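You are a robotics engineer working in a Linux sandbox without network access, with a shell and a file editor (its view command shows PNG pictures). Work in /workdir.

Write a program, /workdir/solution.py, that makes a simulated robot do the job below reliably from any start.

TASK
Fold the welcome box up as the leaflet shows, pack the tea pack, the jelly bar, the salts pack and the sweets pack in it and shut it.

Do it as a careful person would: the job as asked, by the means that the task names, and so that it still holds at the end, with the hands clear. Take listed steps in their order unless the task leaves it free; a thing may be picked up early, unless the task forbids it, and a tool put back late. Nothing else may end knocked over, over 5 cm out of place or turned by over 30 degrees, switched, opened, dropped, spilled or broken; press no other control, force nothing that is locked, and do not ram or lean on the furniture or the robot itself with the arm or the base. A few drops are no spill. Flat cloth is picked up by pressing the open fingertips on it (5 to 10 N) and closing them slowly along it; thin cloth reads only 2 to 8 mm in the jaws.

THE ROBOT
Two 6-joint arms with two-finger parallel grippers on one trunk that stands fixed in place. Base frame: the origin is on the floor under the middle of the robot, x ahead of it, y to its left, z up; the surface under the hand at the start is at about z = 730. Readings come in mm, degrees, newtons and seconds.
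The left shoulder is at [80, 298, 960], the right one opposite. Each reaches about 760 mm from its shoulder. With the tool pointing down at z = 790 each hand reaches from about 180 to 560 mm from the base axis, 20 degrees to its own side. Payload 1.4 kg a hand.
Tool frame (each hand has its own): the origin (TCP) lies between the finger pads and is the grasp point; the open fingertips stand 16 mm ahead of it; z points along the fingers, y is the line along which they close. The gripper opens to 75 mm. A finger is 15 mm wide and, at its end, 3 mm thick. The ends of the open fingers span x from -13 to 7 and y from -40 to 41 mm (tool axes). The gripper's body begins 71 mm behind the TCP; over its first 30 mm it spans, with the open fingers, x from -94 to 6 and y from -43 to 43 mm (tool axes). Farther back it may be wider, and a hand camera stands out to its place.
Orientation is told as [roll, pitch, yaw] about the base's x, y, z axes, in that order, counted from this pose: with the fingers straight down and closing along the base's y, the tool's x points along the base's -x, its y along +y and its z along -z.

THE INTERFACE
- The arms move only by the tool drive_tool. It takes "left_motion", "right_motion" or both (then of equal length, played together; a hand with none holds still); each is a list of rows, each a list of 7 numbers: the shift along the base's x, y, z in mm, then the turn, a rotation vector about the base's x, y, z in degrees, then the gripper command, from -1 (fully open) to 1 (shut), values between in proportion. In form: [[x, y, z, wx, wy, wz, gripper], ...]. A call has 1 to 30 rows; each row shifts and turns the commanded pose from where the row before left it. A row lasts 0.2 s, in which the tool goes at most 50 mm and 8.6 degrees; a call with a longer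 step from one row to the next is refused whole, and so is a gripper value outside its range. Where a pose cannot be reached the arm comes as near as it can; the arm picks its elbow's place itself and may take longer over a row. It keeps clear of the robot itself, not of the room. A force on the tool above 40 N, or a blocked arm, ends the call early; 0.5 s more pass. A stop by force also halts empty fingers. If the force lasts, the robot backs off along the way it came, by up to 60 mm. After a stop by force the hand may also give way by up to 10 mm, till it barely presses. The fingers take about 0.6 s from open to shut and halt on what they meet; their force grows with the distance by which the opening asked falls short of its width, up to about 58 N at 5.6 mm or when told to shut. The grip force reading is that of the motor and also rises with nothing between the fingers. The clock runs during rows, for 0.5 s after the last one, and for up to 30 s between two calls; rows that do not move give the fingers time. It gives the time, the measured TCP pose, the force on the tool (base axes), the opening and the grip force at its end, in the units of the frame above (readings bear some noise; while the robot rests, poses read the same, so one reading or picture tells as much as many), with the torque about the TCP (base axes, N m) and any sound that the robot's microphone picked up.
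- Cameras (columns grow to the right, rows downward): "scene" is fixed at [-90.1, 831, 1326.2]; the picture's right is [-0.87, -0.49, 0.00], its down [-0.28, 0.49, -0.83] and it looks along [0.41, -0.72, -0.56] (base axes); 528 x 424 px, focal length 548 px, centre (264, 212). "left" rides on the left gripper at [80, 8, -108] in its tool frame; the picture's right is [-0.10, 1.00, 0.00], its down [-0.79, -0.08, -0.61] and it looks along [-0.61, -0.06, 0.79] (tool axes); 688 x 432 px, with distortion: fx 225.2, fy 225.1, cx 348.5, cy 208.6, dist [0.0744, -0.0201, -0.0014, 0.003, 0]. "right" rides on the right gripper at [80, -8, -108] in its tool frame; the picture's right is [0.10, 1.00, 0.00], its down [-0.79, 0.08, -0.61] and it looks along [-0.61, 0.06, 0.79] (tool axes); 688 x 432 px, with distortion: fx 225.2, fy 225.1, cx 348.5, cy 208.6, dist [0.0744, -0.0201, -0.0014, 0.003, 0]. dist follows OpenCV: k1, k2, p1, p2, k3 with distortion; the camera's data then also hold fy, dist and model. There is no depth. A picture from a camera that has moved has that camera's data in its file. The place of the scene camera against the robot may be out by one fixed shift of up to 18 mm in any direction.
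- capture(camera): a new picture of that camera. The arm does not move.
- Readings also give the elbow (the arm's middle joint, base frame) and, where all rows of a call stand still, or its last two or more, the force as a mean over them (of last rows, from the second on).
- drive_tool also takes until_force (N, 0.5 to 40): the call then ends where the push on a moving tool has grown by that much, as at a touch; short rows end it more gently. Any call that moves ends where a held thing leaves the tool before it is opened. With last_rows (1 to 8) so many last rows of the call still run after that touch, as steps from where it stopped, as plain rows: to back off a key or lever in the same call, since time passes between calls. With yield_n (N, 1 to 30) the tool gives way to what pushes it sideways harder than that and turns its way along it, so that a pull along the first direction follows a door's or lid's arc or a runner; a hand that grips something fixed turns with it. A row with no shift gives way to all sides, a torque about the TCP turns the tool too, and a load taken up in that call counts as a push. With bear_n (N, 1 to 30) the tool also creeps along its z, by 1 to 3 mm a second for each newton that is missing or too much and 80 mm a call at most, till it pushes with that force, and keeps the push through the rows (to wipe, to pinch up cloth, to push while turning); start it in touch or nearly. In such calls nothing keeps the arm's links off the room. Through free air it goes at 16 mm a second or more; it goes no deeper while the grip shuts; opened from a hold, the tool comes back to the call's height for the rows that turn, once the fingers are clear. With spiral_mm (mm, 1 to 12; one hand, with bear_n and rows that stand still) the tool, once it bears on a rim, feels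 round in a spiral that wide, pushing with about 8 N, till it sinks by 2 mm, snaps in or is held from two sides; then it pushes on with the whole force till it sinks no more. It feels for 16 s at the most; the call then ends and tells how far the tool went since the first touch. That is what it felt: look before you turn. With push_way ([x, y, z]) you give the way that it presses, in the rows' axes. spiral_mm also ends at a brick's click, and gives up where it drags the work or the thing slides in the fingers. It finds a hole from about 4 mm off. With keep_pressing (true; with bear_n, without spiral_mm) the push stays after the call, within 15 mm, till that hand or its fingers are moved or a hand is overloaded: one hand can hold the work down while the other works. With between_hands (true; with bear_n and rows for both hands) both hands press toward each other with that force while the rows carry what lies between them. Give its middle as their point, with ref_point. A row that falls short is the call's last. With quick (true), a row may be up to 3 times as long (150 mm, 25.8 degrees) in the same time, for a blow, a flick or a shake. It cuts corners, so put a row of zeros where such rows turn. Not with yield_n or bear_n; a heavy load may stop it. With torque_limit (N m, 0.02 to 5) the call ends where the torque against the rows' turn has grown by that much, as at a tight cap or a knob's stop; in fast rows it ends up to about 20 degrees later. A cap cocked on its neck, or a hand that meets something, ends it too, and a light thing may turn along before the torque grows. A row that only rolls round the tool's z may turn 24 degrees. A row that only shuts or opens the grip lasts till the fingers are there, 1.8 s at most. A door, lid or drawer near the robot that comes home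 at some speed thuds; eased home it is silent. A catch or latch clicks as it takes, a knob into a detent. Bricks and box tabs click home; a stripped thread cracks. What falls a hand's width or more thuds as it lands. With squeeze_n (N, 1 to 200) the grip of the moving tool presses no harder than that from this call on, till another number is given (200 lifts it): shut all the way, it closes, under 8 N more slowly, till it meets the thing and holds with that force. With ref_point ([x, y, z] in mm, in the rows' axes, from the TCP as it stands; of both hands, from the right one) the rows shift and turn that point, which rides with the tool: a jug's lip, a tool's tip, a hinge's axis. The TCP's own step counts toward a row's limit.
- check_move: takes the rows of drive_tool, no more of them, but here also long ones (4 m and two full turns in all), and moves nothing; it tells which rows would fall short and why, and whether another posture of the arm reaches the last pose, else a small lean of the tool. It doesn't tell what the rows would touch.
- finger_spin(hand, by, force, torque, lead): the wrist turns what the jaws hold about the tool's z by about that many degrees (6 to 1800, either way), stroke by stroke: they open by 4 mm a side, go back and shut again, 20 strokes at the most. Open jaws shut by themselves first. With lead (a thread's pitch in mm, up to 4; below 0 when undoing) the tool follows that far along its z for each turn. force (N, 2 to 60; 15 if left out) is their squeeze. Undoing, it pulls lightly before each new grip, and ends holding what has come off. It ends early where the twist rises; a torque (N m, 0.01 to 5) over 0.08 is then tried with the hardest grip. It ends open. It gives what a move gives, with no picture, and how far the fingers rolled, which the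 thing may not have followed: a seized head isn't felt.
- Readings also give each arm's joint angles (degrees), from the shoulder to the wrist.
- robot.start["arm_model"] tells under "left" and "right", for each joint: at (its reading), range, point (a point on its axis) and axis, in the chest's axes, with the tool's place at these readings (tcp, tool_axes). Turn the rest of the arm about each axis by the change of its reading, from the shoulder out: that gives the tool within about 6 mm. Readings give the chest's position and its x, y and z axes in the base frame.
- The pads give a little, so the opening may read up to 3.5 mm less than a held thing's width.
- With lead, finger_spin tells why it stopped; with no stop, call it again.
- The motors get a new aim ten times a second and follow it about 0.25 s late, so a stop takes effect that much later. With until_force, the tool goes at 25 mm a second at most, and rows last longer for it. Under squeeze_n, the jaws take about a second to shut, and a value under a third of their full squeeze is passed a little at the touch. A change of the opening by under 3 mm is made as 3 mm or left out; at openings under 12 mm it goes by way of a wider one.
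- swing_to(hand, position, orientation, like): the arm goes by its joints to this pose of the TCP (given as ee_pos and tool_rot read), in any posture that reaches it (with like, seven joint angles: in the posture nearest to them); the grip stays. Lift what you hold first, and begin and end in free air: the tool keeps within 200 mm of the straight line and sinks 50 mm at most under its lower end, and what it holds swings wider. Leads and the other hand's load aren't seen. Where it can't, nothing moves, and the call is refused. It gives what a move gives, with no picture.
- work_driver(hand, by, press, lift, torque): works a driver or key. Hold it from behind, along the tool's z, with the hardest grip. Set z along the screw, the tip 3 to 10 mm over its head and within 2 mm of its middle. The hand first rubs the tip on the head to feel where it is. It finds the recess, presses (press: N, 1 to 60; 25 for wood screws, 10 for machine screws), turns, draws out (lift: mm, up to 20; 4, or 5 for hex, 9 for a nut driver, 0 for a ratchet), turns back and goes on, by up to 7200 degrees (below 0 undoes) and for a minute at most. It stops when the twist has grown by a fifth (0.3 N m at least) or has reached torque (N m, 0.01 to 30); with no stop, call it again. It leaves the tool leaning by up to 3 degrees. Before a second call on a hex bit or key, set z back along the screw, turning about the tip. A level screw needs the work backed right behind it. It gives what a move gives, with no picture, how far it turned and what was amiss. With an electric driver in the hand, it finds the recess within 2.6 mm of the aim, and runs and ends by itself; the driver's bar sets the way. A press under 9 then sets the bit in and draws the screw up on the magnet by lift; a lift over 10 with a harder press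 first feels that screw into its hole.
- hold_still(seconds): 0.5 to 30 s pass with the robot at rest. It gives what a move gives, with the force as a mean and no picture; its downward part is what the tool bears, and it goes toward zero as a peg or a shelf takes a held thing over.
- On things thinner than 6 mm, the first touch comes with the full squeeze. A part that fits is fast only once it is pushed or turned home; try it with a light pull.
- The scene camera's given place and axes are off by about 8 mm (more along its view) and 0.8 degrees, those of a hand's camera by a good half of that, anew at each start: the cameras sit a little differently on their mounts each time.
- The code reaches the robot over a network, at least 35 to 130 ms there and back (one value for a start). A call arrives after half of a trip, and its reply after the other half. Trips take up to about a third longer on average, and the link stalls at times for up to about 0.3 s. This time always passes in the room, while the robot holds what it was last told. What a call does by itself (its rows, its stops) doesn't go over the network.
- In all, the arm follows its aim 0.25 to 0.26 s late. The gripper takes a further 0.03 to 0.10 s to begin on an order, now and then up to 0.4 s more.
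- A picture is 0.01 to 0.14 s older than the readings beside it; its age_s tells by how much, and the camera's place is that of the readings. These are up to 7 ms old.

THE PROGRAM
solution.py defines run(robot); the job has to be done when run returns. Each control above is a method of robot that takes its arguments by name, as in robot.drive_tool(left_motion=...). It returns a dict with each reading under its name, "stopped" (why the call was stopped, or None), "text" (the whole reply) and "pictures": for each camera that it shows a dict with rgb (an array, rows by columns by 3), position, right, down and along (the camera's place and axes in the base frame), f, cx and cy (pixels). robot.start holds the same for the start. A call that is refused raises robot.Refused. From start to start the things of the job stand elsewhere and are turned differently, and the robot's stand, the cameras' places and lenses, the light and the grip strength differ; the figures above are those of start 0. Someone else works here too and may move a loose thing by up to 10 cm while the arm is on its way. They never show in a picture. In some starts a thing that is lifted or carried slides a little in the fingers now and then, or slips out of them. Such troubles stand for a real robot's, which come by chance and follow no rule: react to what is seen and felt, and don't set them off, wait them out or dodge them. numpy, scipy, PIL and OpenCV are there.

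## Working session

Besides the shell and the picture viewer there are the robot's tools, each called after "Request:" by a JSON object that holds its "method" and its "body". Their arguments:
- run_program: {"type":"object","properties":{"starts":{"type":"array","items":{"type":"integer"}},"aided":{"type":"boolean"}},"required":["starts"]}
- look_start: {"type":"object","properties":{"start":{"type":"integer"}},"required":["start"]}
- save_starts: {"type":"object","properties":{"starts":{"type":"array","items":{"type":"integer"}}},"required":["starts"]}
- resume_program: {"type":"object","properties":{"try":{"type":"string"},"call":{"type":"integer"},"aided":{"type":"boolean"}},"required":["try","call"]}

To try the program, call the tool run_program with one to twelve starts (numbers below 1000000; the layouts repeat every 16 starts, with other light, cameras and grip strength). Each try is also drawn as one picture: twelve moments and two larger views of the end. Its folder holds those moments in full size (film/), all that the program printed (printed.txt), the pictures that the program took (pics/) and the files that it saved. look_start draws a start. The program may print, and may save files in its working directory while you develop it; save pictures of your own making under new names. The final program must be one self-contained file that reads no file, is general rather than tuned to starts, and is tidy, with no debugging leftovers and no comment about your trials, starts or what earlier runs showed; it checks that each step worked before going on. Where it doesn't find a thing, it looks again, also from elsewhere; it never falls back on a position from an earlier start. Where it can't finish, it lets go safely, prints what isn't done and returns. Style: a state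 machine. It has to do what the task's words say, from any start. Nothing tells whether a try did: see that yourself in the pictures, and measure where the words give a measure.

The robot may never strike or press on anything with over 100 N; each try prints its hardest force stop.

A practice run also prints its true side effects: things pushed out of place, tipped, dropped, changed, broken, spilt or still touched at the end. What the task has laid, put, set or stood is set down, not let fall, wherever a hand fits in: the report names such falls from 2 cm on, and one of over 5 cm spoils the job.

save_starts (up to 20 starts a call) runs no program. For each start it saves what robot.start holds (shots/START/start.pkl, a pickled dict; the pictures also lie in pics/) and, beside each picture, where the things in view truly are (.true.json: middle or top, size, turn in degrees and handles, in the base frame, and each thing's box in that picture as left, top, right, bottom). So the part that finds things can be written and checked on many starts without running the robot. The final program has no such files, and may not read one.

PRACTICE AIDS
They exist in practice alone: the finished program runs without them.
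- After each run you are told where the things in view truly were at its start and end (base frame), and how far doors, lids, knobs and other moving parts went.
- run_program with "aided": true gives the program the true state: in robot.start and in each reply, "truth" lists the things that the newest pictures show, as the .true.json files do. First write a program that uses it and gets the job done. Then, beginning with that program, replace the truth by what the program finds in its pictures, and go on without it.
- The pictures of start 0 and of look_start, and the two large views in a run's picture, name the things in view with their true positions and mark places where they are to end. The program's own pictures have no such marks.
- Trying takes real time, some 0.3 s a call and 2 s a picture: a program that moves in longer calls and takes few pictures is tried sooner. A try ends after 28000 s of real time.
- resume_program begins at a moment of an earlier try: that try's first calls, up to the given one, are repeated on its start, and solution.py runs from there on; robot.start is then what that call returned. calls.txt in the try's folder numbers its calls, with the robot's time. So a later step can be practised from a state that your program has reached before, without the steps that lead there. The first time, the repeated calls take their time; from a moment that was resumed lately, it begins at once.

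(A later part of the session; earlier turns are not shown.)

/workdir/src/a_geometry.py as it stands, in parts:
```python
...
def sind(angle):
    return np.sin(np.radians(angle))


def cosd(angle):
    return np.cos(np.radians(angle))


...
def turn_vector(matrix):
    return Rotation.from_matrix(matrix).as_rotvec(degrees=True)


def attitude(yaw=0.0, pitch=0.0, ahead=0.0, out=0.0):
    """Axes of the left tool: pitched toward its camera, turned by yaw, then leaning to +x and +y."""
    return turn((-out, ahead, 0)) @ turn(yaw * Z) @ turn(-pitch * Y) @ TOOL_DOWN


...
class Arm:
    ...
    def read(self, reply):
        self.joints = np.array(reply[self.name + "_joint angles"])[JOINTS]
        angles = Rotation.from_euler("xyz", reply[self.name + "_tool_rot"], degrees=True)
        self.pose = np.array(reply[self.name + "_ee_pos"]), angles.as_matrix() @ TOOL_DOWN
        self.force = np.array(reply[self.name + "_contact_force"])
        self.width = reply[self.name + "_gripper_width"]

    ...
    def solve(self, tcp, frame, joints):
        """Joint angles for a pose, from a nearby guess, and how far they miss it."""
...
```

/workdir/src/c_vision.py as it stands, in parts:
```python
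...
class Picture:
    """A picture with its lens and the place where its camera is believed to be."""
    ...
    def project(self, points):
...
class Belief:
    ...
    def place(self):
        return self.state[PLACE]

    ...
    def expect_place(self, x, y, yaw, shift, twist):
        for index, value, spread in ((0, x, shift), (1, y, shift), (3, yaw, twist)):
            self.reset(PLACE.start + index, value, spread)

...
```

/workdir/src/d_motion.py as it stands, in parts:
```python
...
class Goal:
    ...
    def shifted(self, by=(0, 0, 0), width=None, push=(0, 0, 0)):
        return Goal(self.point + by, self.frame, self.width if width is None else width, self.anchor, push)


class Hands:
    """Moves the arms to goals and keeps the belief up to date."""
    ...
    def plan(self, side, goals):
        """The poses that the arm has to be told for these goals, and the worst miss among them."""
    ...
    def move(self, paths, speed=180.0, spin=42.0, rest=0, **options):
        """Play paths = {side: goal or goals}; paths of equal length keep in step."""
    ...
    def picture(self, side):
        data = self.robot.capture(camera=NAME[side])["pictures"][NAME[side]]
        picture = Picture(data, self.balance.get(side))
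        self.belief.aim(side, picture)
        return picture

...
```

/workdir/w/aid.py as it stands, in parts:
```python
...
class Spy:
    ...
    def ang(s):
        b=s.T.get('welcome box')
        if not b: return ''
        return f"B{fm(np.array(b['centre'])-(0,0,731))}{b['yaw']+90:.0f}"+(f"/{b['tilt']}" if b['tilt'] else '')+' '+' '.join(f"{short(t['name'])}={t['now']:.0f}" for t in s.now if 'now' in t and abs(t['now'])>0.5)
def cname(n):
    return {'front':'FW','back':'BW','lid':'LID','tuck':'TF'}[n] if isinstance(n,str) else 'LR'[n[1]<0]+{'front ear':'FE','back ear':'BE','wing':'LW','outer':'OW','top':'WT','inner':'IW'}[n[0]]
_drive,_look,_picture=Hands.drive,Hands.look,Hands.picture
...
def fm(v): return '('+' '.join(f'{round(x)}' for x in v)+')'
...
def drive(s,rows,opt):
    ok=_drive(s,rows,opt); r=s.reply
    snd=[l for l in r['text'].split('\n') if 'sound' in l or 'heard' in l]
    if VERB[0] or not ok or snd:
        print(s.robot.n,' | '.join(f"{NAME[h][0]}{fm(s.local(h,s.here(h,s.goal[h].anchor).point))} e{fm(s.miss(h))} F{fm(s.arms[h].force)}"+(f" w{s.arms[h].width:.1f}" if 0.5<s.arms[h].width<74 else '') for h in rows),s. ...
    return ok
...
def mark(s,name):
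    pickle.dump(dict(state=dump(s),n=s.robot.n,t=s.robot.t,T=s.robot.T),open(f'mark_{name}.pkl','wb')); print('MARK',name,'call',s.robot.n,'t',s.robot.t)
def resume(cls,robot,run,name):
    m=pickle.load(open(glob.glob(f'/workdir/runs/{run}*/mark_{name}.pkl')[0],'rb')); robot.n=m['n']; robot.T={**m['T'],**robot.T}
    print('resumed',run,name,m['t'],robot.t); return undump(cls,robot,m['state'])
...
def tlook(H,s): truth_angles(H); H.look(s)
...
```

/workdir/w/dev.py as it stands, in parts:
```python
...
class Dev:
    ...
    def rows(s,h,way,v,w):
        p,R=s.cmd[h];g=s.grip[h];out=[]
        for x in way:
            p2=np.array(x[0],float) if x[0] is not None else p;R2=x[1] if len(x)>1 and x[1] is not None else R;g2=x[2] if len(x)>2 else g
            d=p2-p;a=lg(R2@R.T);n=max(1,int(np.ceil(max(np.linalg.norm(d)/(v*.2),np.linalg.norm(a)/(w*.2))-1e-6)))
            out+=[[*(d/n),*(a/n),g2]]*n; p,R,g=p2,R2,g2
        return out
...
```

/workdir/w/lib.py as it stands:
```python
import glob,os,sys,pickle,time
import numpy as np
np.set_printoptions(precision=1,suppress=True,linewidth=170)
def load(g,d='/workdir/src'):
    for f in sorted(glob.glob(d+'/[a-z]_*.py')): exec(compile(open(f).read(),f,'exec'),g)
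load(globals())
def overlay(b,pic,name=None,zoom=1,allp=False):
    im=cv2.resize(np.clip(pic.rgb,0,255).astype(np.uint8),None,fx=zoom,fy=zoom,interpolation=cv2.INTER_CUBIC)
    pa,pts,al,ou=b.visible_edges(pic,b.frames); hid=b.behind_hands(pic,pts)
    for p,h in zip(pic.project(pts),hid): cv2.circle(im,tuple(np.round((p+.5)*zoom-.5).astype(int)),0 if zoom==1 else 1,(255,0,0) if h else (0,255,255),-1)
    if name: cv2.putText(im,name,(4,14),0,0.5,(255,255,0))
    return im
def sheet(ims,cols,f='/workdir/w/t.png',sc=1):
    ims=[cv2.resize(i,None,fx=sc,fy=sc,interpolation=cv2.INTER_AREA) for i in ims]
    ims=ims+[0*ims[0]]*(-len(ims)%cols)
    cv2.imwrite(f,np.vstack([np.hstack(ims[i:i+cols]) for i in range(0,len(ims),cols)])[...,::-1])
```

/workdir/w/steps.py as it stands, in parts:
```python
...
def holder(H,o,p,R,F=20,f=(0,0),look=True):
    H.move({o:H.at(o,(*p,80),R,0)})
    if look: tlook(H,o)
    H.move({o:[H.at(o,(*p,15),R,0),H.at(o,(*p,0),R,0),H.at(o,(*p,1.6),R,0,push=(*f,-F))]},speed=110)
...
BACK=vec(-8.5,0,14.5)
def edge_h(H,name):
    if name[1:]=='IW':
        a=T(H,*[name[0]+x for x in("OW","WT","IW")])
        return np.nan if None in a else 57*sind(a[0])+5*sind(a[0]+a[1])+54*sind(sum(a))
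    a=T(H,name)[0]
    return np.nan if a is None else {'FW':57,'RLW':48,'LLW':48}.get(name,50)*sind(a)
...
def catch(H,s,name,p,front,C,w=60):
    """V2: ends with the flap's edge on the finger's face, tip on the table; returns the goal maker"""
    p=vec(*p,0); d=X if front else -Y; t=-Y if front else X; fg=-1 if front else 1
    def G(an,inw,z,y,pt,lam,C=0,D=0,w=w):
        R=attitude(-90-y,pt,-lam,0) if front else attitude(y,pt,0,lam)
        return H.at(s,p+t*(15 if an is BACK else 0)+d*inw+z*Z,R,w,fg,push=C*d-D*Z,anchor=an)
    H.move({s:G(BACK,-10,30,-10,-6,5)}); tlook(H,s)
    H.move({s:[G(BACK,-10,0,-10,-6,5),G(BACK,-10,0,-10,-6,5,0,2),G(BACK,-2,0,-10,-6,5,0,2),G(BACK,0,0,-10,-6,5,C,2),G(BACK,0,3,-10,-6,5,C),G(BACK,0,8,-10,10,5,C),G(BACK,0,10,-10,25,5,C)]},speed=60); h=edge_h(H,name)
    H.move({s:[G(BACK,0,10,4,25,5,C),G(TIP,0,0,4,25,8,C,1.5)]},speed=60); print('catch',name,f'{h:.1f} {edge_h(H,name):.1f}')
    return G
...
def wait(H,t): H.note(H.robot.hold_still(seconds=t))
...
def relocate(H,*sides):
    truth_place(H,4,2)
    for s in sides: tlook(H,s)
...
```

```bash
cd /workdir; cat > w/film.py <<'E'
#!/usr/bin/env python3
# film.py run cols i j k ...
import sys,glob,cv2,numpy as np
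fs=sorted(glob.glob('/workdir/runs/'+sys.argv[1]+'*/film/*.png')); print([f.split('/')[-1] for f in fs])
c=int(sys.argv[2]); ims=[cv2.imread(fs[int(i)])[:,70:570] for i in sys.argv[3:]]
ims+=[0*ims[0]]*(-len(ims)%c); cv2.imwrite('/workdir/w/t.png',np.vstack([np.hstack(ims[i:i+c]) for i in range(0,len(ims),c)]))
E
cat runs/030_start13/out.txt | cut -c1-200; ls runs/030_start13/film
```

```text
resumed 029_start13 back 132.3 132.5
86 l(0 229 120) e(0 -1 0) F(-1 0 0) w60.2 B(352 15 0)-4 RLW=8 RBE=7 RWT=1 RFE=1
87  look l 148/246 d (2 -3 1) P (350 19 733 -3) BW~71 LID~5 RBE~7 RLW~8 | B(352 15 0)-4 RLW=8 RBE=7 RWT=1 RFE=1
88  look r 186/250 d (1 2 1) P (349 17 733 -3) BW~71 LID~5 RBE~8 RLW~8 | B(352 15 0)-4 RLW=8 RBE=7 RWT=1 RFE=1
89 r(78 145 63) e(0 1 1) F(1 0 -1) w44.2 B(352 15 0)-4 RLW=8 RBE=7 RWT=1 LID=7 BW=70
90  look r 373/457 d (0 1 0) P (349 17 733 -3) BW~70 LID~7 RBE~7 RLW~8 | B(352 15 0)-4 RLW=8 RBE=7 RWT=1 LID=7 BW=70
91 r(69 105 33) e(2 -1 4) F(-1 0 1) w44.2 B(347 26 0)-4 RBE=7 RLW=8 RWT=1 BW=68 LID=7
92 r(67 103 34) e(0 1 5) F(0 0 2) w1.2 B(350 27 0)-3 RBE=2 RWT=1 BW=69 LID=3
93 r(62 103 36) e(1 1 5) F(-1 0 3) w1.2 B(348 27 0)-2 RBE=-1 RLW=-2 RWT=1 BW=80 LID=3
94 r(55 102 35) e(0 2 4) F(0 -1 3) w1.2 B(348 28 0)-1 RLW=-2 RWT=1 BW=92 LID=3 RFE=1
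95 r(48 100 33) e(0 4 4) F(-1 -2 4) w1.2 B(348 31 0)-1 RLW=-2 RWT=1 BW=104 RFE=1 LID=3
96 r(40 98 31) e(-2 6 4) F(0 -1 2) w1.2 B(348 34 0)-2 RBE=-2 RWT=1 RLW=-3 RFE=1 BW=116 LID=3
97 r(36 98 29) e(-1 6 4) F(-1 0 2) w1.0 B(349 35 0)-2 RBE=-2 RWT=1 RLW=-3 RFE=1 BW=128 LID=3
98 r(32 97 25) e(0 7 5) F(0 0 4) w1.2 B(350 34 0)-2 RBE=-3 RWT=1 RLW=-3 RFE=1 BW=140 LID=3
 !!   row 1 (row 1: the arm would meet the robot's body; short by 4.0 mm and 1.0 degrees) off [1, 157]
101 r(32 99 27) e(0 0 0) F(0 1 0) w1.2 B(350 33 1)-3/1 RBE=-3 RWT=1 RLW=-4 RFE=1 BW=140 LID=3
 !!   row 5 (row 5: the arm would meet the robot's body; short by 11.0 mm and 2.0 degrees) off [1, 267]
104 r(-3 139 29) e(0 0 0) F(0 0 1) w1.2 B(317 -4 1)-6/1 RBE=-9 RWT=1 RLW=-9 RFE=1 BW=138 LID=3 FW=1
peak B(317 -4 1)-6/1 RBE=-9 RWT=1 RLW=-9 RFE=1 BW=138 LID=3 FW=1
 !!   row 3 (row 3: the arm would meet the robot's body; short by 32.0 mm and 6.0 degrees) off [1, 100]
108 r(-27 161 29) e(0 0 0) F(0 -2 -1) w1.2 B(294 -24 0)-7 RBE=-15 RWT=1 RLW=-14 RFE=1 BW=141 LID=2 FW=1
109 r(48 149 68) e(-1 1 -2) F(0 0 0) w40.1 B(314 14 0)3 RBE=-1 RWT=1 LBE=-1 LID=7 BW=76
110  look r 181/323 d (2 0 2) P (312 15 733 4) BW~77 LID~6 | B(314 14 0)3 RBE=-1 RWT=1 LBE=-1 LID=7 BW=76
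rest B(314 14 0)3 RBE=-1 RWT=1 LBE=-1 LID=7 BW=76
MARK back call 110 t 164.3
00_92s.png
01_98s.png
02_104s.png
03_111s.png
04_118s.png
05_126s.png
06_126s.png
07_136s.png
08_143s.png
09_152s.png
10_160s.png
11_165s.png
```

```bash
cd /workdir; ls shots | head -30; cat > w/t11.py <<'E'
from lib import *
ims=[]
for k in range(16):
    st=pickle.load(open(f'/workdir/shots/{k}/start.pkl','rb')); p=Picture(st['pictures']['scene'])
    xs=np.arange(900,100,-2.5); ys=np.arange(600,-500,-2.5)
    G=np.stack(list(np.meshgrid(xs,ys,indexing='ij'))+[np.full((len(xs),len(ys)),730.)],-1); px=p.project(G).astype(np.float32)
    im=cv2.remap(p.raw.astype(np.uint8),px[...,0],px[...,1],cv2.INTER_LINEAR).copy()
    for x in range(200,900,100): cv2.line(im,(0,int((900-x)/2.5)),(440,int((900-x)/2.5)),(0,255,255) if x==600 else (0,110,110)); cv2.putText(im,str(x),(0,int((900-x)/2.5)),0,.35,(0,255,255))
    for y in (-200,0,200): cv2.line(im,(int((600-y)/2.5),0),(int((600-y)/2.5),320),(0,110,110))
    cv2.putText(im,str(k),(410,15),0,.5,(255,255,0)); ims.append(im)
sheet(ims,4)
E
cd w; python t11.py
```

```text
0
1
10
11
12
13
14
15
2
3
4
5
6
7
8
9
```

View /workdir/w/t.png

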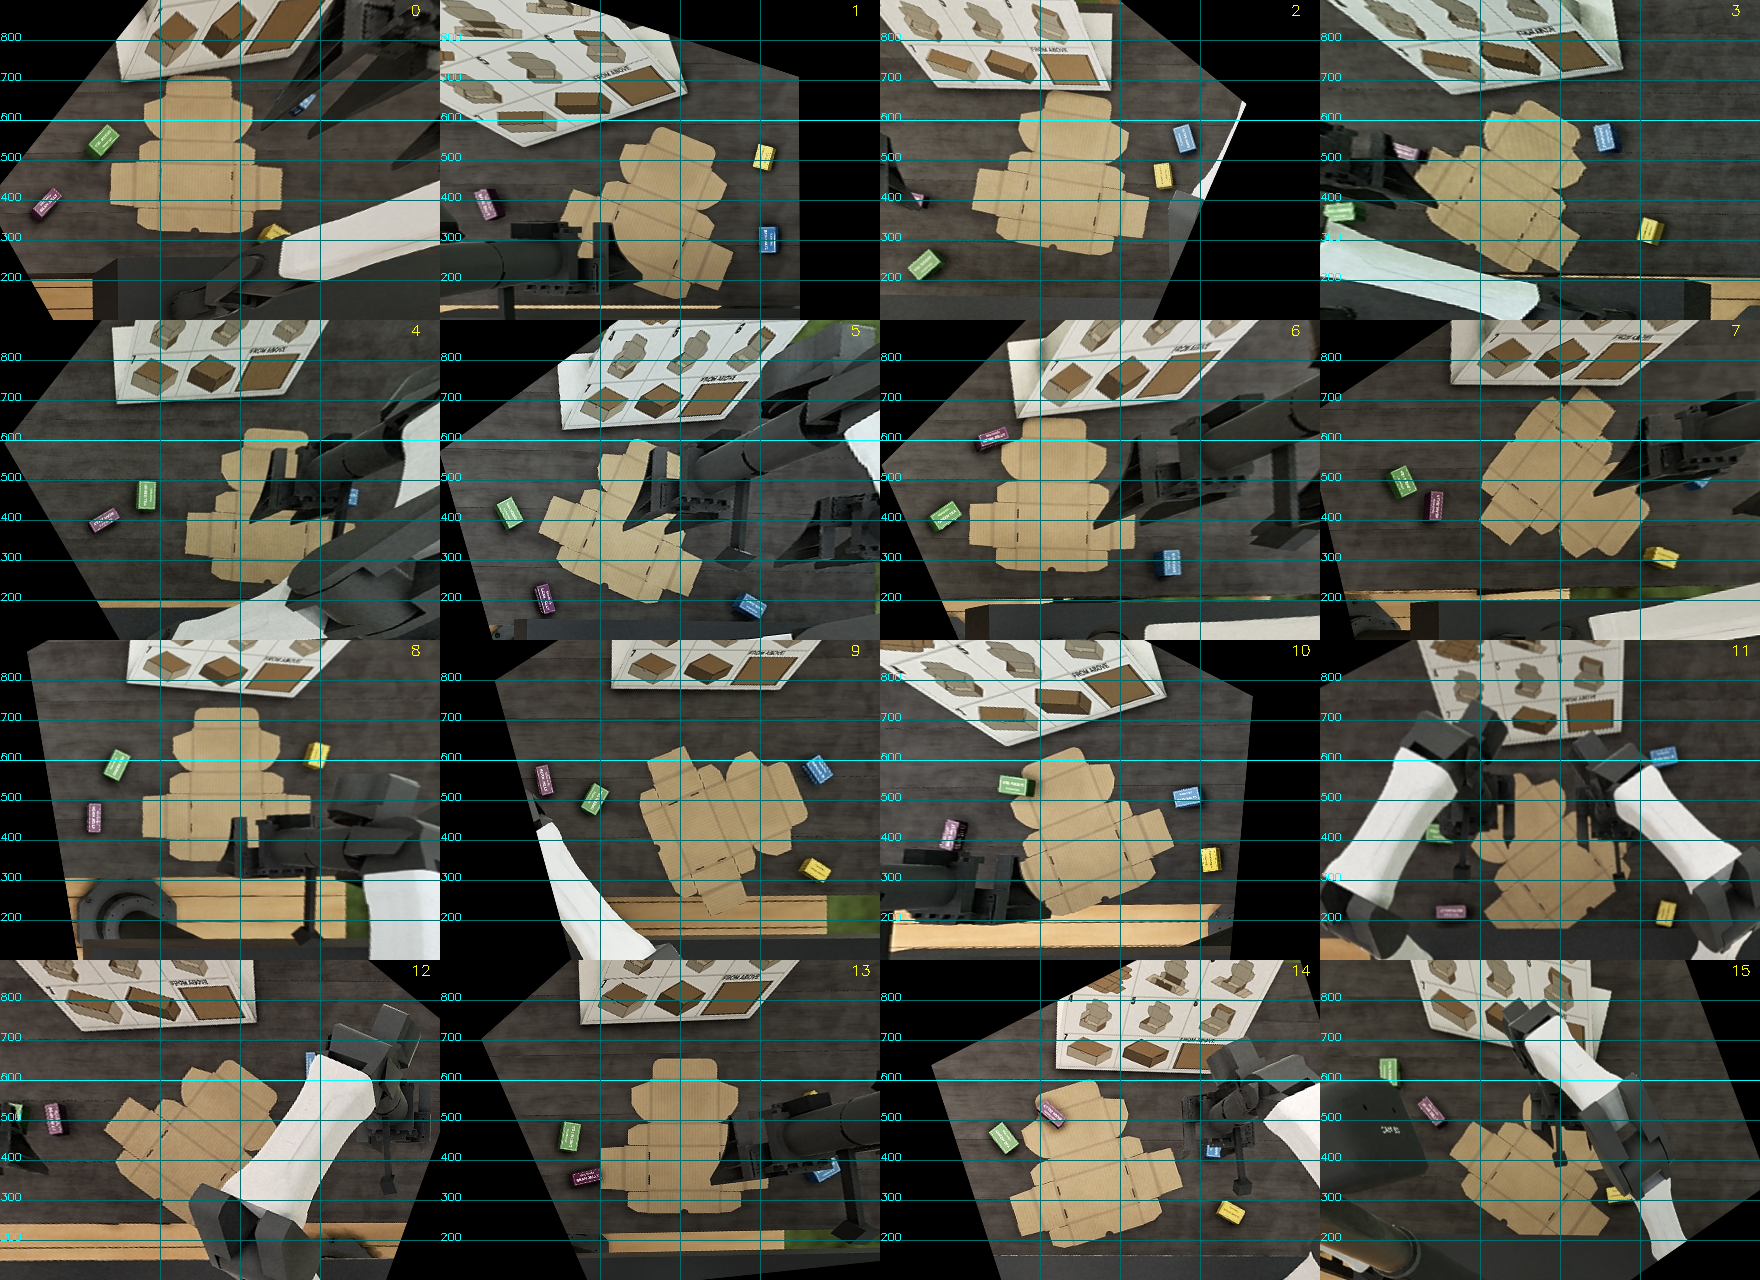

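```bash
cd /workdir; cat > w/steps2.py <<'E'
from aid import *
from steps import pos,holder,press,edge_h,BACK,wait,relocate,shift_pack,drag
MID=vec(-1,0,14.5)
def hull(w):
    P=[(x,s*(w/2+t),z) for s in(1,-1) for x,t,z in((6.5,3,14.5),(-8.5,3,14.5),(6.5,22,-60),(-55,22,-60))]
    P+=[(x,y,z) for x in(6,-94) for y in(-43,43) for z in(-71,-101)]
    P+=[(80+x,y,-108+z) for x in(-15,15) for y in(-26,26) for z in(-15,15)]
    P+=[(-44+45*cosd(a),45*sind(a),z) for a in range(0,360,45) for z in(-150,-210)]
    return np.array(P)
def low(g):
    z=(g.tcp+hull(g.width)@g.frame.T)[:,2]-730; return [round(z[a:b].min()) for a,b in((0,8),(8,16),(16,24),(24,40))]
def feas(H,s,goals):
    poses,w=H.plan(s,goals); arm=H.arms[s]; rows=[]
    for a,b in zip([(*arm.told,0)]+poses,poses): rows.append([*(b[0]-a[0]),*turn_vector(b[1]@a[1].T),-1])
    try: t=H.robot.check_move(**{NAME[s]+'_motion':np.array(rows).tolist()})['text']
    except H.robot.Refused as e: t=str(e)
    return f'w{w:.0f} '+t[:420].replace('\n',' ')
def park(H,s,w=60): H.move({s:H.at(s,(-10,215,130),attitude(0,10,0,10),w)})
def catch(H,s,name,p,C,w=60):
    p=vec(*p,0)
    def G(an,inw,z,y,pt,lam,C=0,D=0,w=w,al=0):
        return H.at(s,p+X*(al+(15 if an is BACK else 0))-Y*inw+z*Z,attitude(y,pt,0,lam),w,1,push=-C*Y-D*Z,anchor=an)
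    H.move({s:G(BACK,-10,30,-10,-6,5)}); tlook(H,s)
    H.move({s:[G(BACK,-10,0,-10,-6,5),G(BACK,-10,0,-10,-6,5,0,2),G(BACK,-2,0,-10,-6,5,0,2),G(BACK,0,0,-10,-6,5,C,2),G(BACK,0,3,-10,-6,5,C),G(BACK,0,8,-10,10,5,C),G(BACK,0,10,-10,25,5,C)]},speed=60); h=edge_h(H,name)
    H.move({s:[G(BACK,0,10,4,25,5,C),G(TIP,0,0,4,25,8,C,1.5)]},speed=60); print('catch',name,f'{h:.1f} {edge_h(H,name):.1f}')
    return G
def on_ear(H,s,end,a,e,beta,c,u,v,w=0,back=0,f=0,finger=0):
    r=vec(end*cosd(a),0,sind(a)); n=vec(-end*sind(a),0,cosd(a)); eh=Y*cosd(e)+n*sind(e)
    z=-(cosd(beta)*eh+sind(beta)*r); x=c*(sind(beta)*eh-cosd(beta)*r)
    return H.at(s,vec(56*end,90.5,.8)+u*r+v*eh-back*z,np.array([x,np.cross(z,x),z]).T,w,finger,push=-f*Z,anchor=MID)
def carry(H,to,n):
    """yields k/n while moving the believed place to (x,y,yaw)"""
    p0=H.belief.place.copy()
    for k in range(1,n+1):
        if to is not None: H.belief.place[:]=p0+(vec(to[0],to[1],p0[2],to[2])-p0)*k/n
        yield k/n
def lift(H,s,end,to,beta=35,top=86,e=33,u=28,v=17):
    o=-s; name=cname(('back ear' if end>0 else 'front ear',s)); pt=-end*beta
    G=catch(H,s,name,(74 if end>0 else -89,140.5),5); an=BACK if end>0 else TIP
    H.move({s:[G(TIP,3,0,0,15,30,3,1.5),G(TIP,15,0,0,8,90-e,2,1.5)]},speed=70)
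    H.move({s:[G(an,22,1,0,pt/2,90-e,1,1),G(an,30,3,0,pt,90-e,.5,.5)]},speed=70)
    A=lambda a,w=0,back=0,f=0,finger=0: on_ear(H,s,end,a,e,beta,end,u,v,w,back,f,finger)
    H.move({s:[A(3,w,finger=1) for w in(45,30,15,0)]},speed=25,rest=2)
    H.move({s:A(20)},speed=60)
    g=H.goal[o]; H.move({o:[g.shifted(),g.shifted((0,0,70))]},speed=120); park(H,o)
    H.move({s:[A(20+(top-20)*k,f=1.5*k) for k in carry(H,to,5)]},speed=70,spin=30); wait(H,3); print('peak',H.robot.ang())
    H.move({s:[A(a) for a in np.linspace(top,top*.55,3)]},spin=30)
    H.move({s:[A(top*.55,30),A(top*.55,30,50)]}); relocate(H,s); print('rest',H.robot.ang())
def over(H,s,end,a0,a1,to,beta=40,u=26,v=-5,hold=4):
    A=lambda a,w=0,back=0,f=0: on_ear(H,s,end,a,0,beta,1,u,v,w,back,f)
    B=lambda w,back=0: on_ear(H,s,end,a0,8,beta,1,u,v,w,back)
    H.move({s:B(40,70)}); tlook(H,s)
    H.move({s:B(40)},speed=80); H.move({s:B(0)},rest=1)
    H.move({s:[A(a0+(90-a0)*k,f=k) for k in carry(H,to,3)]},speed=80,spin=30)
    print(feas(H,s,[A(a,f=3) for a in range(100,161,10)]))
    H.move({s:[A(a,f=np.interp(a,[90,150],[1,3])) for a in np.linspace(90,a1,5)[1:]]},speed=80,spin=30)
    wait(H,hold); print('peak',H.robot.ang())
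    H.move({s:[A(a) for a in np.linspace(a1,a1*.57,4)]},spin=35)
    H.move({s:[A(a1*.57,40),A(a1*.57,40,70)]}); relocate(H,s); print('rest',H.robot.ang())
E
cat > w/t12.py <<'E'
from steps2 import *
class R: pass
r=R(); r.start=pickle.load(open('/workdir/shots/13/start.pkl','rb')); H=Hands(r); s=RIGHT
for end,box in((1,(330,0,0)),(-1,(400,0,15))):
    H.belief.expect_place(*box,1,1)
    for a in(0,20,45,70,86):
        g=on_ear(H,s,end,a,33,35,end,28,17); H.arms[s].joints=H.arms[s].solve(g.tcp,g.frame,H.arms[s].joints)[0]
        print('lift',end,a,low(g),H.arms[s].joints,round(H.plan(s,[g])[1]),'cam',g.tcp+g.frame@vec(80,0,-108))
    H.arms[s].joints=H.arms[s].zero
    H.belief.expect_place(400,0,0,1,1)
    for a in(45,90,130,145,155):
        g=on_ear(H,s,end,a,0,40,1,26,-5); H.arms[s].joints=H.arms[s].solve(g.tcp,g.frame,H.arms[s].joints)[0]
        print('over',end,a,low(g),H.arms[s].joints,round(H.plan(s,[g])[1]),'cam',g.tcp+g.frame@vec(80,0,-108))
    H.arms[s].joints=H.arms[s].zero
E
cd w; python t12.py
```

```text
lift 1 0 [5, -17, 57, 32] [ 10.4 103.8   3.9  88.   38.3 -27.3] 57 cam [ 417.9 -227.9  820. ]
lift 1 20 [17, 37, 66, 84] [ 11.4 118.    2.   88.   41.1 -32.1] 154 cam [ 385.5 -227.9  825.5]
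lift 1 45 [23, 61, 55, 131] [ 12.6 118.    2.   88.   43.5 -35.9] 185 cam [ 345.5 -227.9  816.4]
lift 1 70 [24, 72, 34, 142] [ 13.7 118.    2.   88.   45.2 -39.9] 228 cam [ 313.1 -227.9  791.3]
lift 1 86 [23, 73, 16, 127] [ 14.4 118.    2.   88.   45.9 -42.9] 258 cam [ 299.2 -227.9  768.9]
over 1 45 [13, 24, -2, 78] [ 11.3  88.5  22.9  86.4  32.4 -69.9] 68 cam [ 486.2 -231.4  761. ]
over 1 90 [21, 76, 22, 131] [ 14.7  44.1 102.7  16.3  42.2 -67.8] 0 cam [ 456.  -231.4  773.5]
over 1 130 [14, 31, 1, 88] [ 20.1  41.5 141.3 -55.8  54.7 -71.2] 0 cam [ 428.6 -231.4  763.5]
over 1 145 [10, 9, -8, 55] [ 22.3  54.4 145.9 -84.9  59.4 -75.3] 0 cam [ 421.  -231.4  755.3]
over 1 155 [7, -6, -14, 30] [ 23.6  64.6 146.9 -88.   62.  -79. ] 80 cam [ 417.3 -231.4  748.8]
lift -1 0 [5, 10, 6, 59] [  4.3  47.2 148.3 -59.8  38.6  30.9] 0 cam [ 225.7 -201.9  769.4]
lift -1 20 [17, 38, 63, 85] [  5.8  38.5 135.7 -18.   42.3  29.8] 0 cam [ 248.1 -196.   823.4]
lift -1 45 [23, 30, 113, 100] [  7.3  44.8 111.8  23.6  46.1  30.9] 0 cam [ 298.7 -182.4  874.5]
lift -1 70 [24, 15, 141, 85] [ 8.4 61.5 81.9 60.  48.9 33.2] 0 cam [ 365.4 -164.5  898.7]
lift -1 86 [23, 4, 145, 59] [ 8.9 76.9 57.2 84.1 50.2 34.9] 0 cam [ 410.8 -152.3  897.7]
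over -1 45 [13, 24, -2, 78] [ 32.9  51.2 166.2 -88.   66.6 -65.3] 50 cam [ 313.8 -231.4  761. ]
over -1 90 [21, 76, 22, 131] [ 20.1  28.5 134.7  -5.5  44.  -60.4] 0 cam [ 344.  -231.4  773.5]
over -1 130 [14, 31, 1, 88] [ 14.7  58.9  85.2  58.6  32.3 -68.7] 0 cam [ 371.4 -231.4  763.5]
over -1 145 [10, 9, -8, 55] [ 13.6  76.3  60.   85.5  29.7 -74.1] 0 cam [ 379.  -231.4  755.3]
over -1 155 [7, -6, -14, 30] [ 13.2  93.4  29.5  88.   28.4 -77. ] 103 cam [ 382.7 -231.4  748.8]
```

```bash
cd /workdir; cat > w/t12.py <<'E'
from steps2 import *
class R: pass
r=R(); r.start=pickle.load(open('/workdir/shots/13/start.pkl','rb')); H=Hands(r); s=RIGHT; arm=H.arms[s]
def margin(g):
    j,m=arm.solve(g.tcp,g.frame,vec(15,45,105,10,45,0))
    return -min(m,99) if m>1 else min((j-arm.limits[:,0]).min(),(arm.limits[:,1]-j).min(),(j[2]-25))
def table(name,f):
    print(name,low(f()))
    for y in(0,):
      for yaw in(-30,-15,0,15,30):
        row=[]
        for x in(310,330,350,370,390,410,430):
            H.belief.expect_place(x,y,yaw,1,1); row.append(margin(f()))
        print('  y',y,'yaw',f'{yaw:4d}',' '.join(f'{v:4.0f}' for v in row))
if __name__=='__main__':
    table('back regrasp 42',lambda:on_ear(H,s,1,42,8,42,1,30,23,40,50))
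    table('back over 148',lambda:on_ear(H,s,1,148,0,45,1,32,23))
    table('front lift 0',lambda:on_ear(H,s,-1,0,33,35,-1,28,17))
    table('front lift 86',lambda:on_ear(H,s,-1,86,33,35,-1,28,17))
    table('front regrasp 48',lambda:on_ear(H,s,-1,48,10,42,1,30,23,40,50))
    table('front over 148',lambda:on_ear(H,s,-1,148,0,45,1,32,23))
E
cd w; python t12.py
```

```text
back regrasp 42 [29, 60, 46, 117]
  y 0 yaw  -30   30   30   30   30   30   30   30
  y 0 yaw  -15   32   28   24   20   15    9    0
  y 0 yaw    0    2  -23  -83  -50  -60  -56  -58
  y 0 yaw   15  -89  -94  -94  -91  -83  -89  -95
  y 0 yaw   30  -99  -99  -99  -99  -99  -99  -99
back over 148 [12, 11, 0, 57]
  y 0 yaw  -30  -56  -68  -71  -68  -59  -47  -32
  y 0 yaw  -15  -99  -99  -99  -99  -99  -71  -43
  y 0 yaw    0  -99  -99  -99  -65  -32   -3    5
  y 0 yaw   15  -32    0    6   12   17   22   26
  y 0 yaw   30   12   11    9    8    8    7    6
front lift 0 [5, 10, 6, 59]
  y 0 yaw  -30  -18    4  -21  -47  -60  -62  -56
  y 0 yaw  -15  -99  -99  -99  -99  -99  -99  -99
  y 0 yaw    0  -99  -99  -99  -99  -69  -33   -3
  y 0 yaw   15   -8    7   14   20   24   29   34
  y 0 yaw   30   27   27   27   27   27   27   27
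front lift 86 [23, 4, 145, 59]
  y 0 yaw  -30   -1    3    5    7    9   11   12
  y 0 yaw  -15   32   35   35   35   36   36   36
  y 0 yaw    0   40   40   40   39   35   31   26
  y 0 yaw   15   27   22   18   13    7    0  -45
  y 0 yaw   30    5   -5  -45  -99  -63  -85  -89
front regrasp 48 [36, 73, 55, 135]
  y 0 yaw  -30    8    5    4    4    4    5    7
  y 0 yaw  -15  -99  -99  -99  -80  -55  -28    0
  y 0 yaw    0  -99  -99  -78  -36    0    5   10
  y 0 yaw   15   -9  -11  -12  -14  -15  -15  -16
  y 0 yaw   30  -99  -99  -99  -99  -99  -99  -99
front over 148 [12, 11, 0, 57]
  y 0 yaw  -30   21   20   20   20   20   20   20
  y 0 yaw  -15   23   23   24   24   24   22   16
  y 0 yaw    0   14    9    4  -10  -44  -99  -99
  y 0 yaw   15  -58  -99  -99  -99  -99  -99  -99
  y 0 yaw   30  -99  -99  -99  -99  -99  -99  -99
```

```bash
cd /workdir; cat >> w/steps2.py <<'E'
def lift(H,s,end,to,top=86,e=33,u=28,v=17):
    o=-s; name=cname(('back ear' if end>0 else 'front ear',s)); b0=0 if end>0 else 25
    G=catch(H,s,name,(76 if end>0 else -89,140.5),5)
    H.move({s:[G(TIP,3,0,0,15,30,3,1.5),G(TIP,15,0,0,5+b0/3,90-e,2,1.5),G(TIP,27,1,0,b0,90-e,1,1)]},speed=70)
    def A(a,w=0,back=0,f=0,finger=0,t=0):
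        g=on_ear(H,s,end,a,e,np.interp(a,[0,40],[b0,35]),end,u,v,w,back,f,finger)
        g.push=g.push+H.at(s,Z,np.eye(3),0,push=t*vec(-end*sind(a),0,cosd(a))).push; return g
    H.move({s:[A(0,w,finger=end) for w in(45,30,15,4)]},speed=25,rest=1)
    H.move({s:[A(a,4,t=.5+a/16) for a in(10,20,30,40)]},speed=60)
    H.move({s:[A(40,0,t=3),A(40,0)]},speed=60)
    g=H.goal[o]; H.move({o:[g.shifted(),g.shifted((0,0,70))]},speed=120); park(H,o)
    H.move({s:[A(40+(top-40)*k,f=1.5*k) for k in carry(H,to,3)]},speed=70,spin=30); wait(H,3); print('peak',H.robot.ang())
    H.move({s:[A(a) for a in np.linspace(top,top*.55,3)]},spin=30)
    H.move({s:[A(top*.55,30),A(top*.55,30,50)]}); relocate(H,s); print('rest',H.robot.ang())
def over(H,s,end,a0,a1,to,to2,beta=44,u=31,v=23,hold=4):
    A=lambda a,w=0,back=0,f=0,e=-3: on_ear(H,s,end,a,e,beta,1,u,v,w,back,f)
    print(feas(H,s,[A(a0,60,70,e=8),A(a0,60,e=8)]))
    H.move({s:A(a0,60,70,e=8)}); tlook(H,s)
    H.move({s:A(a0,60,e=8)},speed=80); H.move({s:[A(a0,w,e=8) for w in(40,20,0)]},rest=1)
    H.move({s:[A(a0+(100-a0)*k,f=k) for k in carry(H,to,3)]},speed=80,spin=30)
    print(feas(H,s,[A(a,f=3) for a in range(110,161,10)]))
    H.move({s:[A(a,f=np.interp(a,[90,150],[1,3])) for a in np.linspace(100,a1,5)[1:]]},speed=80,spin=30)
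    wait(H,hold); print('peak',H.robot.ang())
    H.move({s:[A(a) for a in np.linspace(a1,100,4)]},spin=35)
    H.move({s:[A(100+(a1*.56-100)*k) for k in carry(H,to2,2)]},speed=80,spin=30)
    H.move({s:[A(a1*.56,40),A(a1*.56,40,70)]}); relocate(H,s); print('rest',H.robot.ang())
E
cat > solution.py <<'E'
import sys; sys.path.insert(0,'/workdir/w')
from steps2 import *
@main
def run(robot,st):
    H=resume(Hands,robot,'023_start13','flat'); VERB[0]=0
    s,o=RIGHT,LEFT
    H.move({s:H.at(s,(60,190,80),attitude(0,10),60)}); holder(H,o,(-30,35),attitude(-90,25,-10,10),22,(0,1.5)); VERB[0]=1
    lift(H,s,1,(345,0,-12)); mark(H,'b1')
    over(H,s,1,50,148,(395,0,18),(385,0,15)); mark(H,'b2')
E
```

```text
(no output)
```

Request:
{"method": "resume_program", "body": {"try": "023_start13", "call": 23, "aided": true}}

```text
start 13: the program ran to its end; ended at 98 s after 36 calls; force stops 1, the hardest at 40 N; side effects: none; picture: runs/031_start13/film.png
truly, at the start (base frame, mm): welcome box middle [361.0, -5.0, 731.0], turned -91.0 degrees; tea pack middle [442.0, 287.0, 738.0], turned -10.0 degrees; welcome box inside top [365.0, -6.0, 732.0], turned -91.0 degrees; jelly bar middle [342.0, 247.0, 738.0], turned -78.0 degrees; salts pack middle [350.0, -344.0, 738.0], turned 119.0 degrees; sweets pack middle [513.0, -325.0, 738.0], turned 50.0 degrees; welcome box right wall top middle [358.0, -158.0, 731.0], turned to 0.0 degrees (shut 90.0, open 0.0); welcome box right outer wall middle [359.0, -127.0, 731.0], turned to -0.0 degrees (shut 90.0, open 0.0); welcome box right inner wall middle [358.0, -189.0, 731.0], turned to 0.0 degrees (shut 90.0, open 0.0); welcome box right back ear middle [442.0, -122.0, 731.0], turned to 0.0 degrees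 (shut 90.0, open 0.0); welcome box right front ear middle [276.0, -120.0, 731.0], turned to -0.0 degrees (shut 90.0, open 0.0); welcome box left front ear middle [280.0, 111.0, 731.0], turned to -0.0 degrees (shut 90.0, open 0.0); welcome box left outer wall middle [363.0, 116.0, 731.0], turned to -0.0 degrees (shut 90.0, open 0.0); welcome box left wall top middle [363.0, 147.0, 731.0], turned to 0.0 degrees (shut 90.0, open 0.0); welcome box left inner wall middle [364.0, 178.0, 731.0], turned to 0.0 degrees (shut 90.0, open 0.0); welcome box back wall middle [445.0, -7.0, 731.0], turned to -0.0 degrees (shut 90.0, open 0.0)
truly, at the end (base frame, mm): welcome box middle [301.0, -8.0, 731.0], turned -73.0 degrees; tea pack middle [453.0, 377.0, 738.0], turned -11.0 degrees; welcome box inside top [305.0, -7.0, 732.0], turned -73.0 degrees; jelly bar middle [342.0, 379.0, 738.0], turned -78.0 degrees; salts pack middle [350.0, -344.0, 738.0], turned 119.0 degrees; sweets pack middle [513.0, -325.0, 738.0], turned 50.0 degrees; welcome box right lid wing middle [481.0, -65.0, 783.0], turned to -0.3 degrees (shut 90.0, open 0.0); welcome box right back ear middle [401.0, -92.0, 758.0], turned to 40.6 degrees (shut 90.0, open 0.0); welcome box left lid wing middle [421.0, 139.0, 784.0], turned to 0.0 degrees (shut 90.0, open 0.0); welcome box left back ear middle [344.0, 126.0, 744.0], turned to 0.0 degrees (shut 90.0, open 0.0); welcome box right inner wall middle [353.0, -183.0, 731.0], turned to -0.0 degrees (shut 90.0, open 0.0); welcome box left inner wall middle [249.0, 168.0, 731.0], turned to -0.0 degrees (shut 90.0, open 0.0); welcome box right wall top middle [344.0, -154.0, 731.0], turned to 0.1 degrees (shut 90.0, open 0.0); welcome box left wall top middle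 [257.0, 139.0, 731.0], turned to 0.1 degrees (shut 90.0, open 0.0); welcome box right outer wall middle [335.0, -125.0, 731.0], turned to 0.0 degrees (shut 90.0, open 0.0); welcome box left outer wall middle [266.0, 109.0, 731.0], turned to 0.1 degrees (shut 90.0, open 0.0)
truly, parts that move: welcome box right wall top turns from 90 (shut) to 0 (open) degrees: 0 at the start, 0 to 0.1 on the way, 0.1 at the end; welcome box right outer wall turns from 90 (shut) to 0 (open) degrees: -0 at the start, -0 to 0.2 on the way, 0 at the end; welcome box right inner wall turns from 90 (shut) to 0 (open) degrees: 0 at the start, 0 to 0 on the way, -0 at the end; welcome box right back ear turns from 90 (shut) to 0 (open) degrees: 0 at the start, 0 to 76 on the way, 40.6 at the end; welcome box right front ear turns from 90 (shut) to 0 (open) degrees: -0 at the start, -0 to 0.5 on the way, 0.5 at the end; welcome box left front ear turns from 90 (shut) to 0 (open) degrees: -0 at the start, -0 to 0.6 on the way, 0.6 at the end; welcome box left outer wall turns from 90 (shut) to 0 (open) degrees: -0 at the start, -0 to 0.4 on the way, 0.1 at the end; welcome box left wall top turns from 90 (shut) to 0 (open) degrees: 0 at the start, 0 to 0.2 on the way, 0.1 at the end
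```

```bash
cd /workdir; cat runs/031_start13/out.txt | cut -c1-330; ls runs/031_start13/film
```

```text
resumed 023_start13 flat 34.3 34.7
28 r(90 153 31) e(-1 -2 1) F(-2 -1 0) w60.0 B(327 -3 0)-1 
29  look r 136/207 d (0 -1 -1) P (324 -2 732 0)  | B(327 -3 0)-1 
30 r(91 136 10) e(0 4 0) F(2 -4 0) w60.5 B(327 -2 0)-1 RBE=9
31 r(76 137 2) e(0 4 2) F(1 -4 0) w60.5 B(327 -2 0)-1 RBE=8
catch RBE 7.8 6.8
32 r(78 119 0) e(2 -5 -1) F(-2 -2 2) w60.0 B(327 -2 0)-1 RBE=16
33 r(84 105 8) e(0 0 -2) F(0 0 0) w4.3 B(327 -2 0)-1 RBE=32
 !!  stopped in row 5 (left hand): the force on the tool passed its limit at 40 N (the readings are from after the stop); the commanded pose is now the measured one  off [130, 25]
38 r(68 129 27) e(0 0 0) F(0 0 1) w3.6 B(327 -19 6)-1/3 RBE=32 LFE=1 FW=1
39 r(63 104 27) e(-8 1 2) F(-1 -1 0) w1.2 B(286 -27 1)18/1 RBE=42 BW=21
40 l(-47 54 82) e(-1 1 -2) F(0 1 -1) B(286 -27 1)18/1 RBE=42 BW=21
41 l(-11 215 130) e(-1 0 0) F(-1 0 0) w60.5 B(286 -27 1)18/1 RBE=42 BW=21 LID=-1
42 r(45 99 32) e(-2 6 2) F(0 0 3) w1.2 B(282 -50 0)32 RBE=76 BW=65 LID=-1 FW=1
peak B(282 -50 0)32 RBE=76 BW=65 LID=-1 FW=1
44 r(68 105 28) e(-1 0 1) F(0 0 -1) w1.2 B(307 -24 0)10 RBE=47 BW=32 LID=-1
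45 r(70 139 61) e(-1 0 -3) F(0 0 0) w30.0 B(307 -24 0)10 RBE=41 BW=29
46  look r 169/269 d (1 0 2) P (307 -22 732 11) BW~28 RBE~42 | B(307 -24 0)10 RBE=41 BW=29
rest B(307 -24 0)10 RBE=41 BW=29
MARK b1 call 46 t 74.6
w104 every row is in reach
48 r(171 169 45) e(72 7 -23) F(-3 0 1) w60.0 B(307 -24 0)10 RBE=41 LID=-1
49  look r 193/300 d (0 0 -3) P (307 -23 731 11) BW~29 RBE~41 | B(307 -24 0)10 RBE=41 LID=-1
50 r(73 115 26) e(0 -2 -1) F(2 0 -2) w60.0 B(284 -4 2)6/2 RBE=41 BW=28 LID=-1
51 r(72 114 26) e(-1 -1 -1) F(0 0 0) B(282 -2 0)6 RBE=41 BW=28 LID=-1
52 r(47 115 25) e(-4 -3 -7) F(1 0 0) B(297 -7 4)14/4 RBE=41 LID=-1 BW=28
w0 every row is in reach
54 r(21 115 4) e(-9 -4 -14) F(0 1 1) B(297 -7 0)14 RBE=41 BW=28 LID=-1
peak B(297 -7 0)14 RBE=41 BW=28 LID=-1
56 r(52 115 33) e(0 -1 1) F(-2 0 1) B(299 -7 0)16 RBE=41 LID=-1 BW=28
57 r(61 113 34) e(0 1 2) F(-2 0 0) B(299 -7 0)16 RBE=41 LID=-1 BW=28
58 r(68 162 80) e(-2 1 1) F(-3 1 0) w40.1 B(301 -8 0)17 RBE=41
59  look r 210/354 d (2 0 2) P (302 -7 731 17) BW~28 RBE~41 | B(301 -8 0)17 RBE=41
rest B(301 -8 0)17 RBE=41
MARK b2 call 59 t 97.6
00_34s.png
01_39s.png
02_47s.png
03_53s.png
04_58s.png
05_64s.png
06_71s.png
07_77s.png
08_84s.png
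09_92s.png
10_98s.png
11_98s.png
```

```bash
cd /workdir; sed -n 24,40p runs/031_start13/calls.txt | cut -c1-250; cat runs/031_start13/printed.txt | head; python w/film.py 031 3 2 3 4
```

```text
24 36.3 s drive_tool
25 39.3 s drive_tool
26 39.4 s capture
27 42.2 s drive_tool
28 43.5 s drive_tool
29 43.7 s capture
30 47.1 s drive_tool
31 48.4 s drive_tool
32 50.6 s drive_tool
33 53.1 s drive_tool
34 54.5 s drive_tool
35 55.6 s drive_tool
36 56.5 s swing_to
37 57.5 s drive_tool
38 58.4 s swing_to
39 60.0 s drive_tool
40 61.6 s drive_tool
['00_34s.png', '01_39s.png', '02_47s.png', '03_53s.png', '04_58s.png', '05_64s.png', '06_71s.png', '07_77s.png', '08_84s.png', '09_92s.png', '10_98s.png', '11_98s.png']
```

View /workdir/w/t.png

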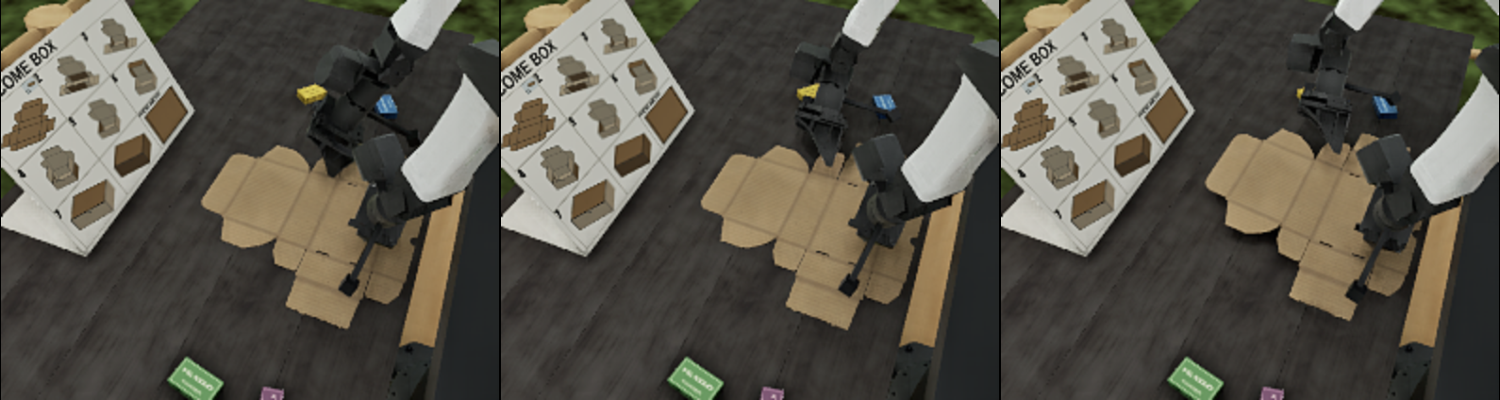

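```bash
cd /workdir; python - <<'E'
import re
s=open('w/aid.py').read()
s=s.replace("""for h in rows),s.robot.ang(),*snd)""","""for h in rows),*[f'[{NAME[h][0]}F{fm(s.arms[h].force)}]' for h in SIDES if h not in rows and np.abs(s.arms[h].force).max()>4],s.robot.ang(),*snd)""")
open('w/aid.py','w').write(s)
E
sed -i 's/attitude(-90,25,-10,10),22,(0,1.5)); VERB\[0\]=1/attitude(-90,25,-10,10),17,(0,1.5)); VERB[0]=1/' solution.py
```

```text
(no output)
```

Request:
{"method": "resume_program", "body": {"try": "023_start13", "call": 23, "aided": true}}

```text
start 13: the program ran to its end; ended at 95 s after 32 calls; force stops 0; side effects: none; picture: runs/032_start13/film.png
truly, at the start (base frame, mm): welcome box middle [361.0, -5.0, 731.0], turned -91.0 degrees; tea pack middle [442.0, 287.0, 738.0], turned -10.0 degrees; welcome box inside top [365.0, -6.0, 732.0], turned -91.0 degrees; jelly bar middle [342.0, 247.0, 738.0], turned -78.0 degrees; salts pack middle [350.0, -344.0, 738.0], turned 119.0 degrees; sweets pack middle [513.0, -325.0, 738.0], turned 50.0 degrees; welcome box right wall top middle [358.0, -158.0, 731.0], turned to 0.0 degrees (shut 90.0, open 0.0); welcome box right outer wall middle [359.0, -127.0, 731.0], turned to -0.0 degrees (shut 90.0, open 0.0); welcome box right inner wall middle [358.0, -189.0, 731.0], turned to 0.0 degrees (shut 90.0, open 0.0); welcome box right back ear middle [442.0, -122.0, 731.0], turned to 0.0 degrees (shut 90.0, open 0.0); welcome box right front ear middle [276.0, -120.0, 731.0], turned to -0.0 degrees (shut 90.0, open 0.0); welcome box left front ear middle [280.0, 111.0, 731.0], turned to -0.0 degrees (shut 90.0, open 0.0); welcome box left outer wall middle [363.0, 116.0, 731.0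], turned to -0.0 degrees (shut 90.0, open 0.0); welcome box left wall top middle [363.0, 147.0, 731.0], turned to 0.0 degrees (shut 90.0, open 0.0); welcome box left inner wall middle [364.0, 178.0, 731.0], turned to 0.0 degrees (shut 90.0, open 0.0); welcome box back wall middle [445.0, -7.0, 731.0], turned to -0.0 degrees (shut 90.0, open 0.0)
truly, at the end (base frame, mm): welcome box middle [389.0, 32.0, 731.0], turned -77.0 degrees; tea pack middle [453.0, 377.0, 738.0], turned -11.0 degrees; welcome box inside top [393.0, 33.0, 732.0], turned -77.0 degrees; jelly bar middle [342.0, 379.0, 738.0], turned -78.0 degrees; salts pack middle [350.0, -344.0, 738.0], turned 119.0 degrees; sweets pack middle [513.0, -325.0, 738.0], turned 50.0 degrees; welcome box right lid wing middle [495.0, -52.0, 841.0], turned to -9.2 degrees (shut 90.0, open 0.0); welcome box right inner wall middle [431.0, -146.0, 732.0], turned to 0.5 degrees (shut 90.0, open 0.0); welcome box right back ear middle [474.0, -66.0, 758.0], turned to 4.9 degrees (shut 90.0, open 0.0); welcome box right wall top middle [424.0, -116.0, 731.0], turned to 1.0 degrees (shut 90.0, open 0.0); welcome box left lid wing middle [443.0, 154.0, 842.0], turned to 0.0 degrees (shut 90.0, open 0.0); welcome box right outer wall middle [417.0, -86.0, 731.0], turned to -0.0 degrees (shut 90.0, open 0.0); welcome box left inner wall middle [347.0, 210.0, 732.0], turned to 0.0 degrees (shut 90.0, open 0.0); welcome box left wall top middle [354.0, 181.0, 732.0], turned to 0.3 degrees (shut 90.0, open 0.0); welcome box left outer wall middle [361.0, 151.0, 731.0], turned to 0.6 degrees (shut 90.0, open 0.0); welcome box left back ear middle [423.0, 159.0, 757.0], turned to -1.3 degrees (shut 90.0, open 0.0)
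truly, parts that move: welcome box right wall top turns from 90 (shut) to 0 (open) degrees: 0 at the start, 0 to 1 on the way, 1 at the end; welcome box right outer wall turns from 90 (shut) to 0 (open) degrees: -0 at the start, -0 to 1.1 on the way, -0 at the end; welcome box right inner wall turns from 90 (shut) to 0 (open) degrees: 0 at the start, 0 to 0.5 on the way, 0.5 at the end; welcome box right back ear turns from 90 (shut) to 0 (open) degrees: 0 at the start, -5.6 to 44 on the way, 4.9 at the end; welcome box right front ear turns from 90 (shut) to 0 (open) degrees: -0 at the start, -0 to 1.3 on the way, 1.2 at the end; welcome box left front ear turns from 90 (shut) to 0 (open) degrees: -0 at the start, -0 to 1.2 on the way, 1.2 at the end; welcome box left outer wall turns from 90 (shut) to 0 (open) degrees: -0 at the start, -0.2 to 0.6 on the way, 0.6 at the end; welcome box left wall top turns from 90 (shut) to 0 (open) degrees: 0 at the start, 0 to 0.3 on the way, 0.3 at the end
```

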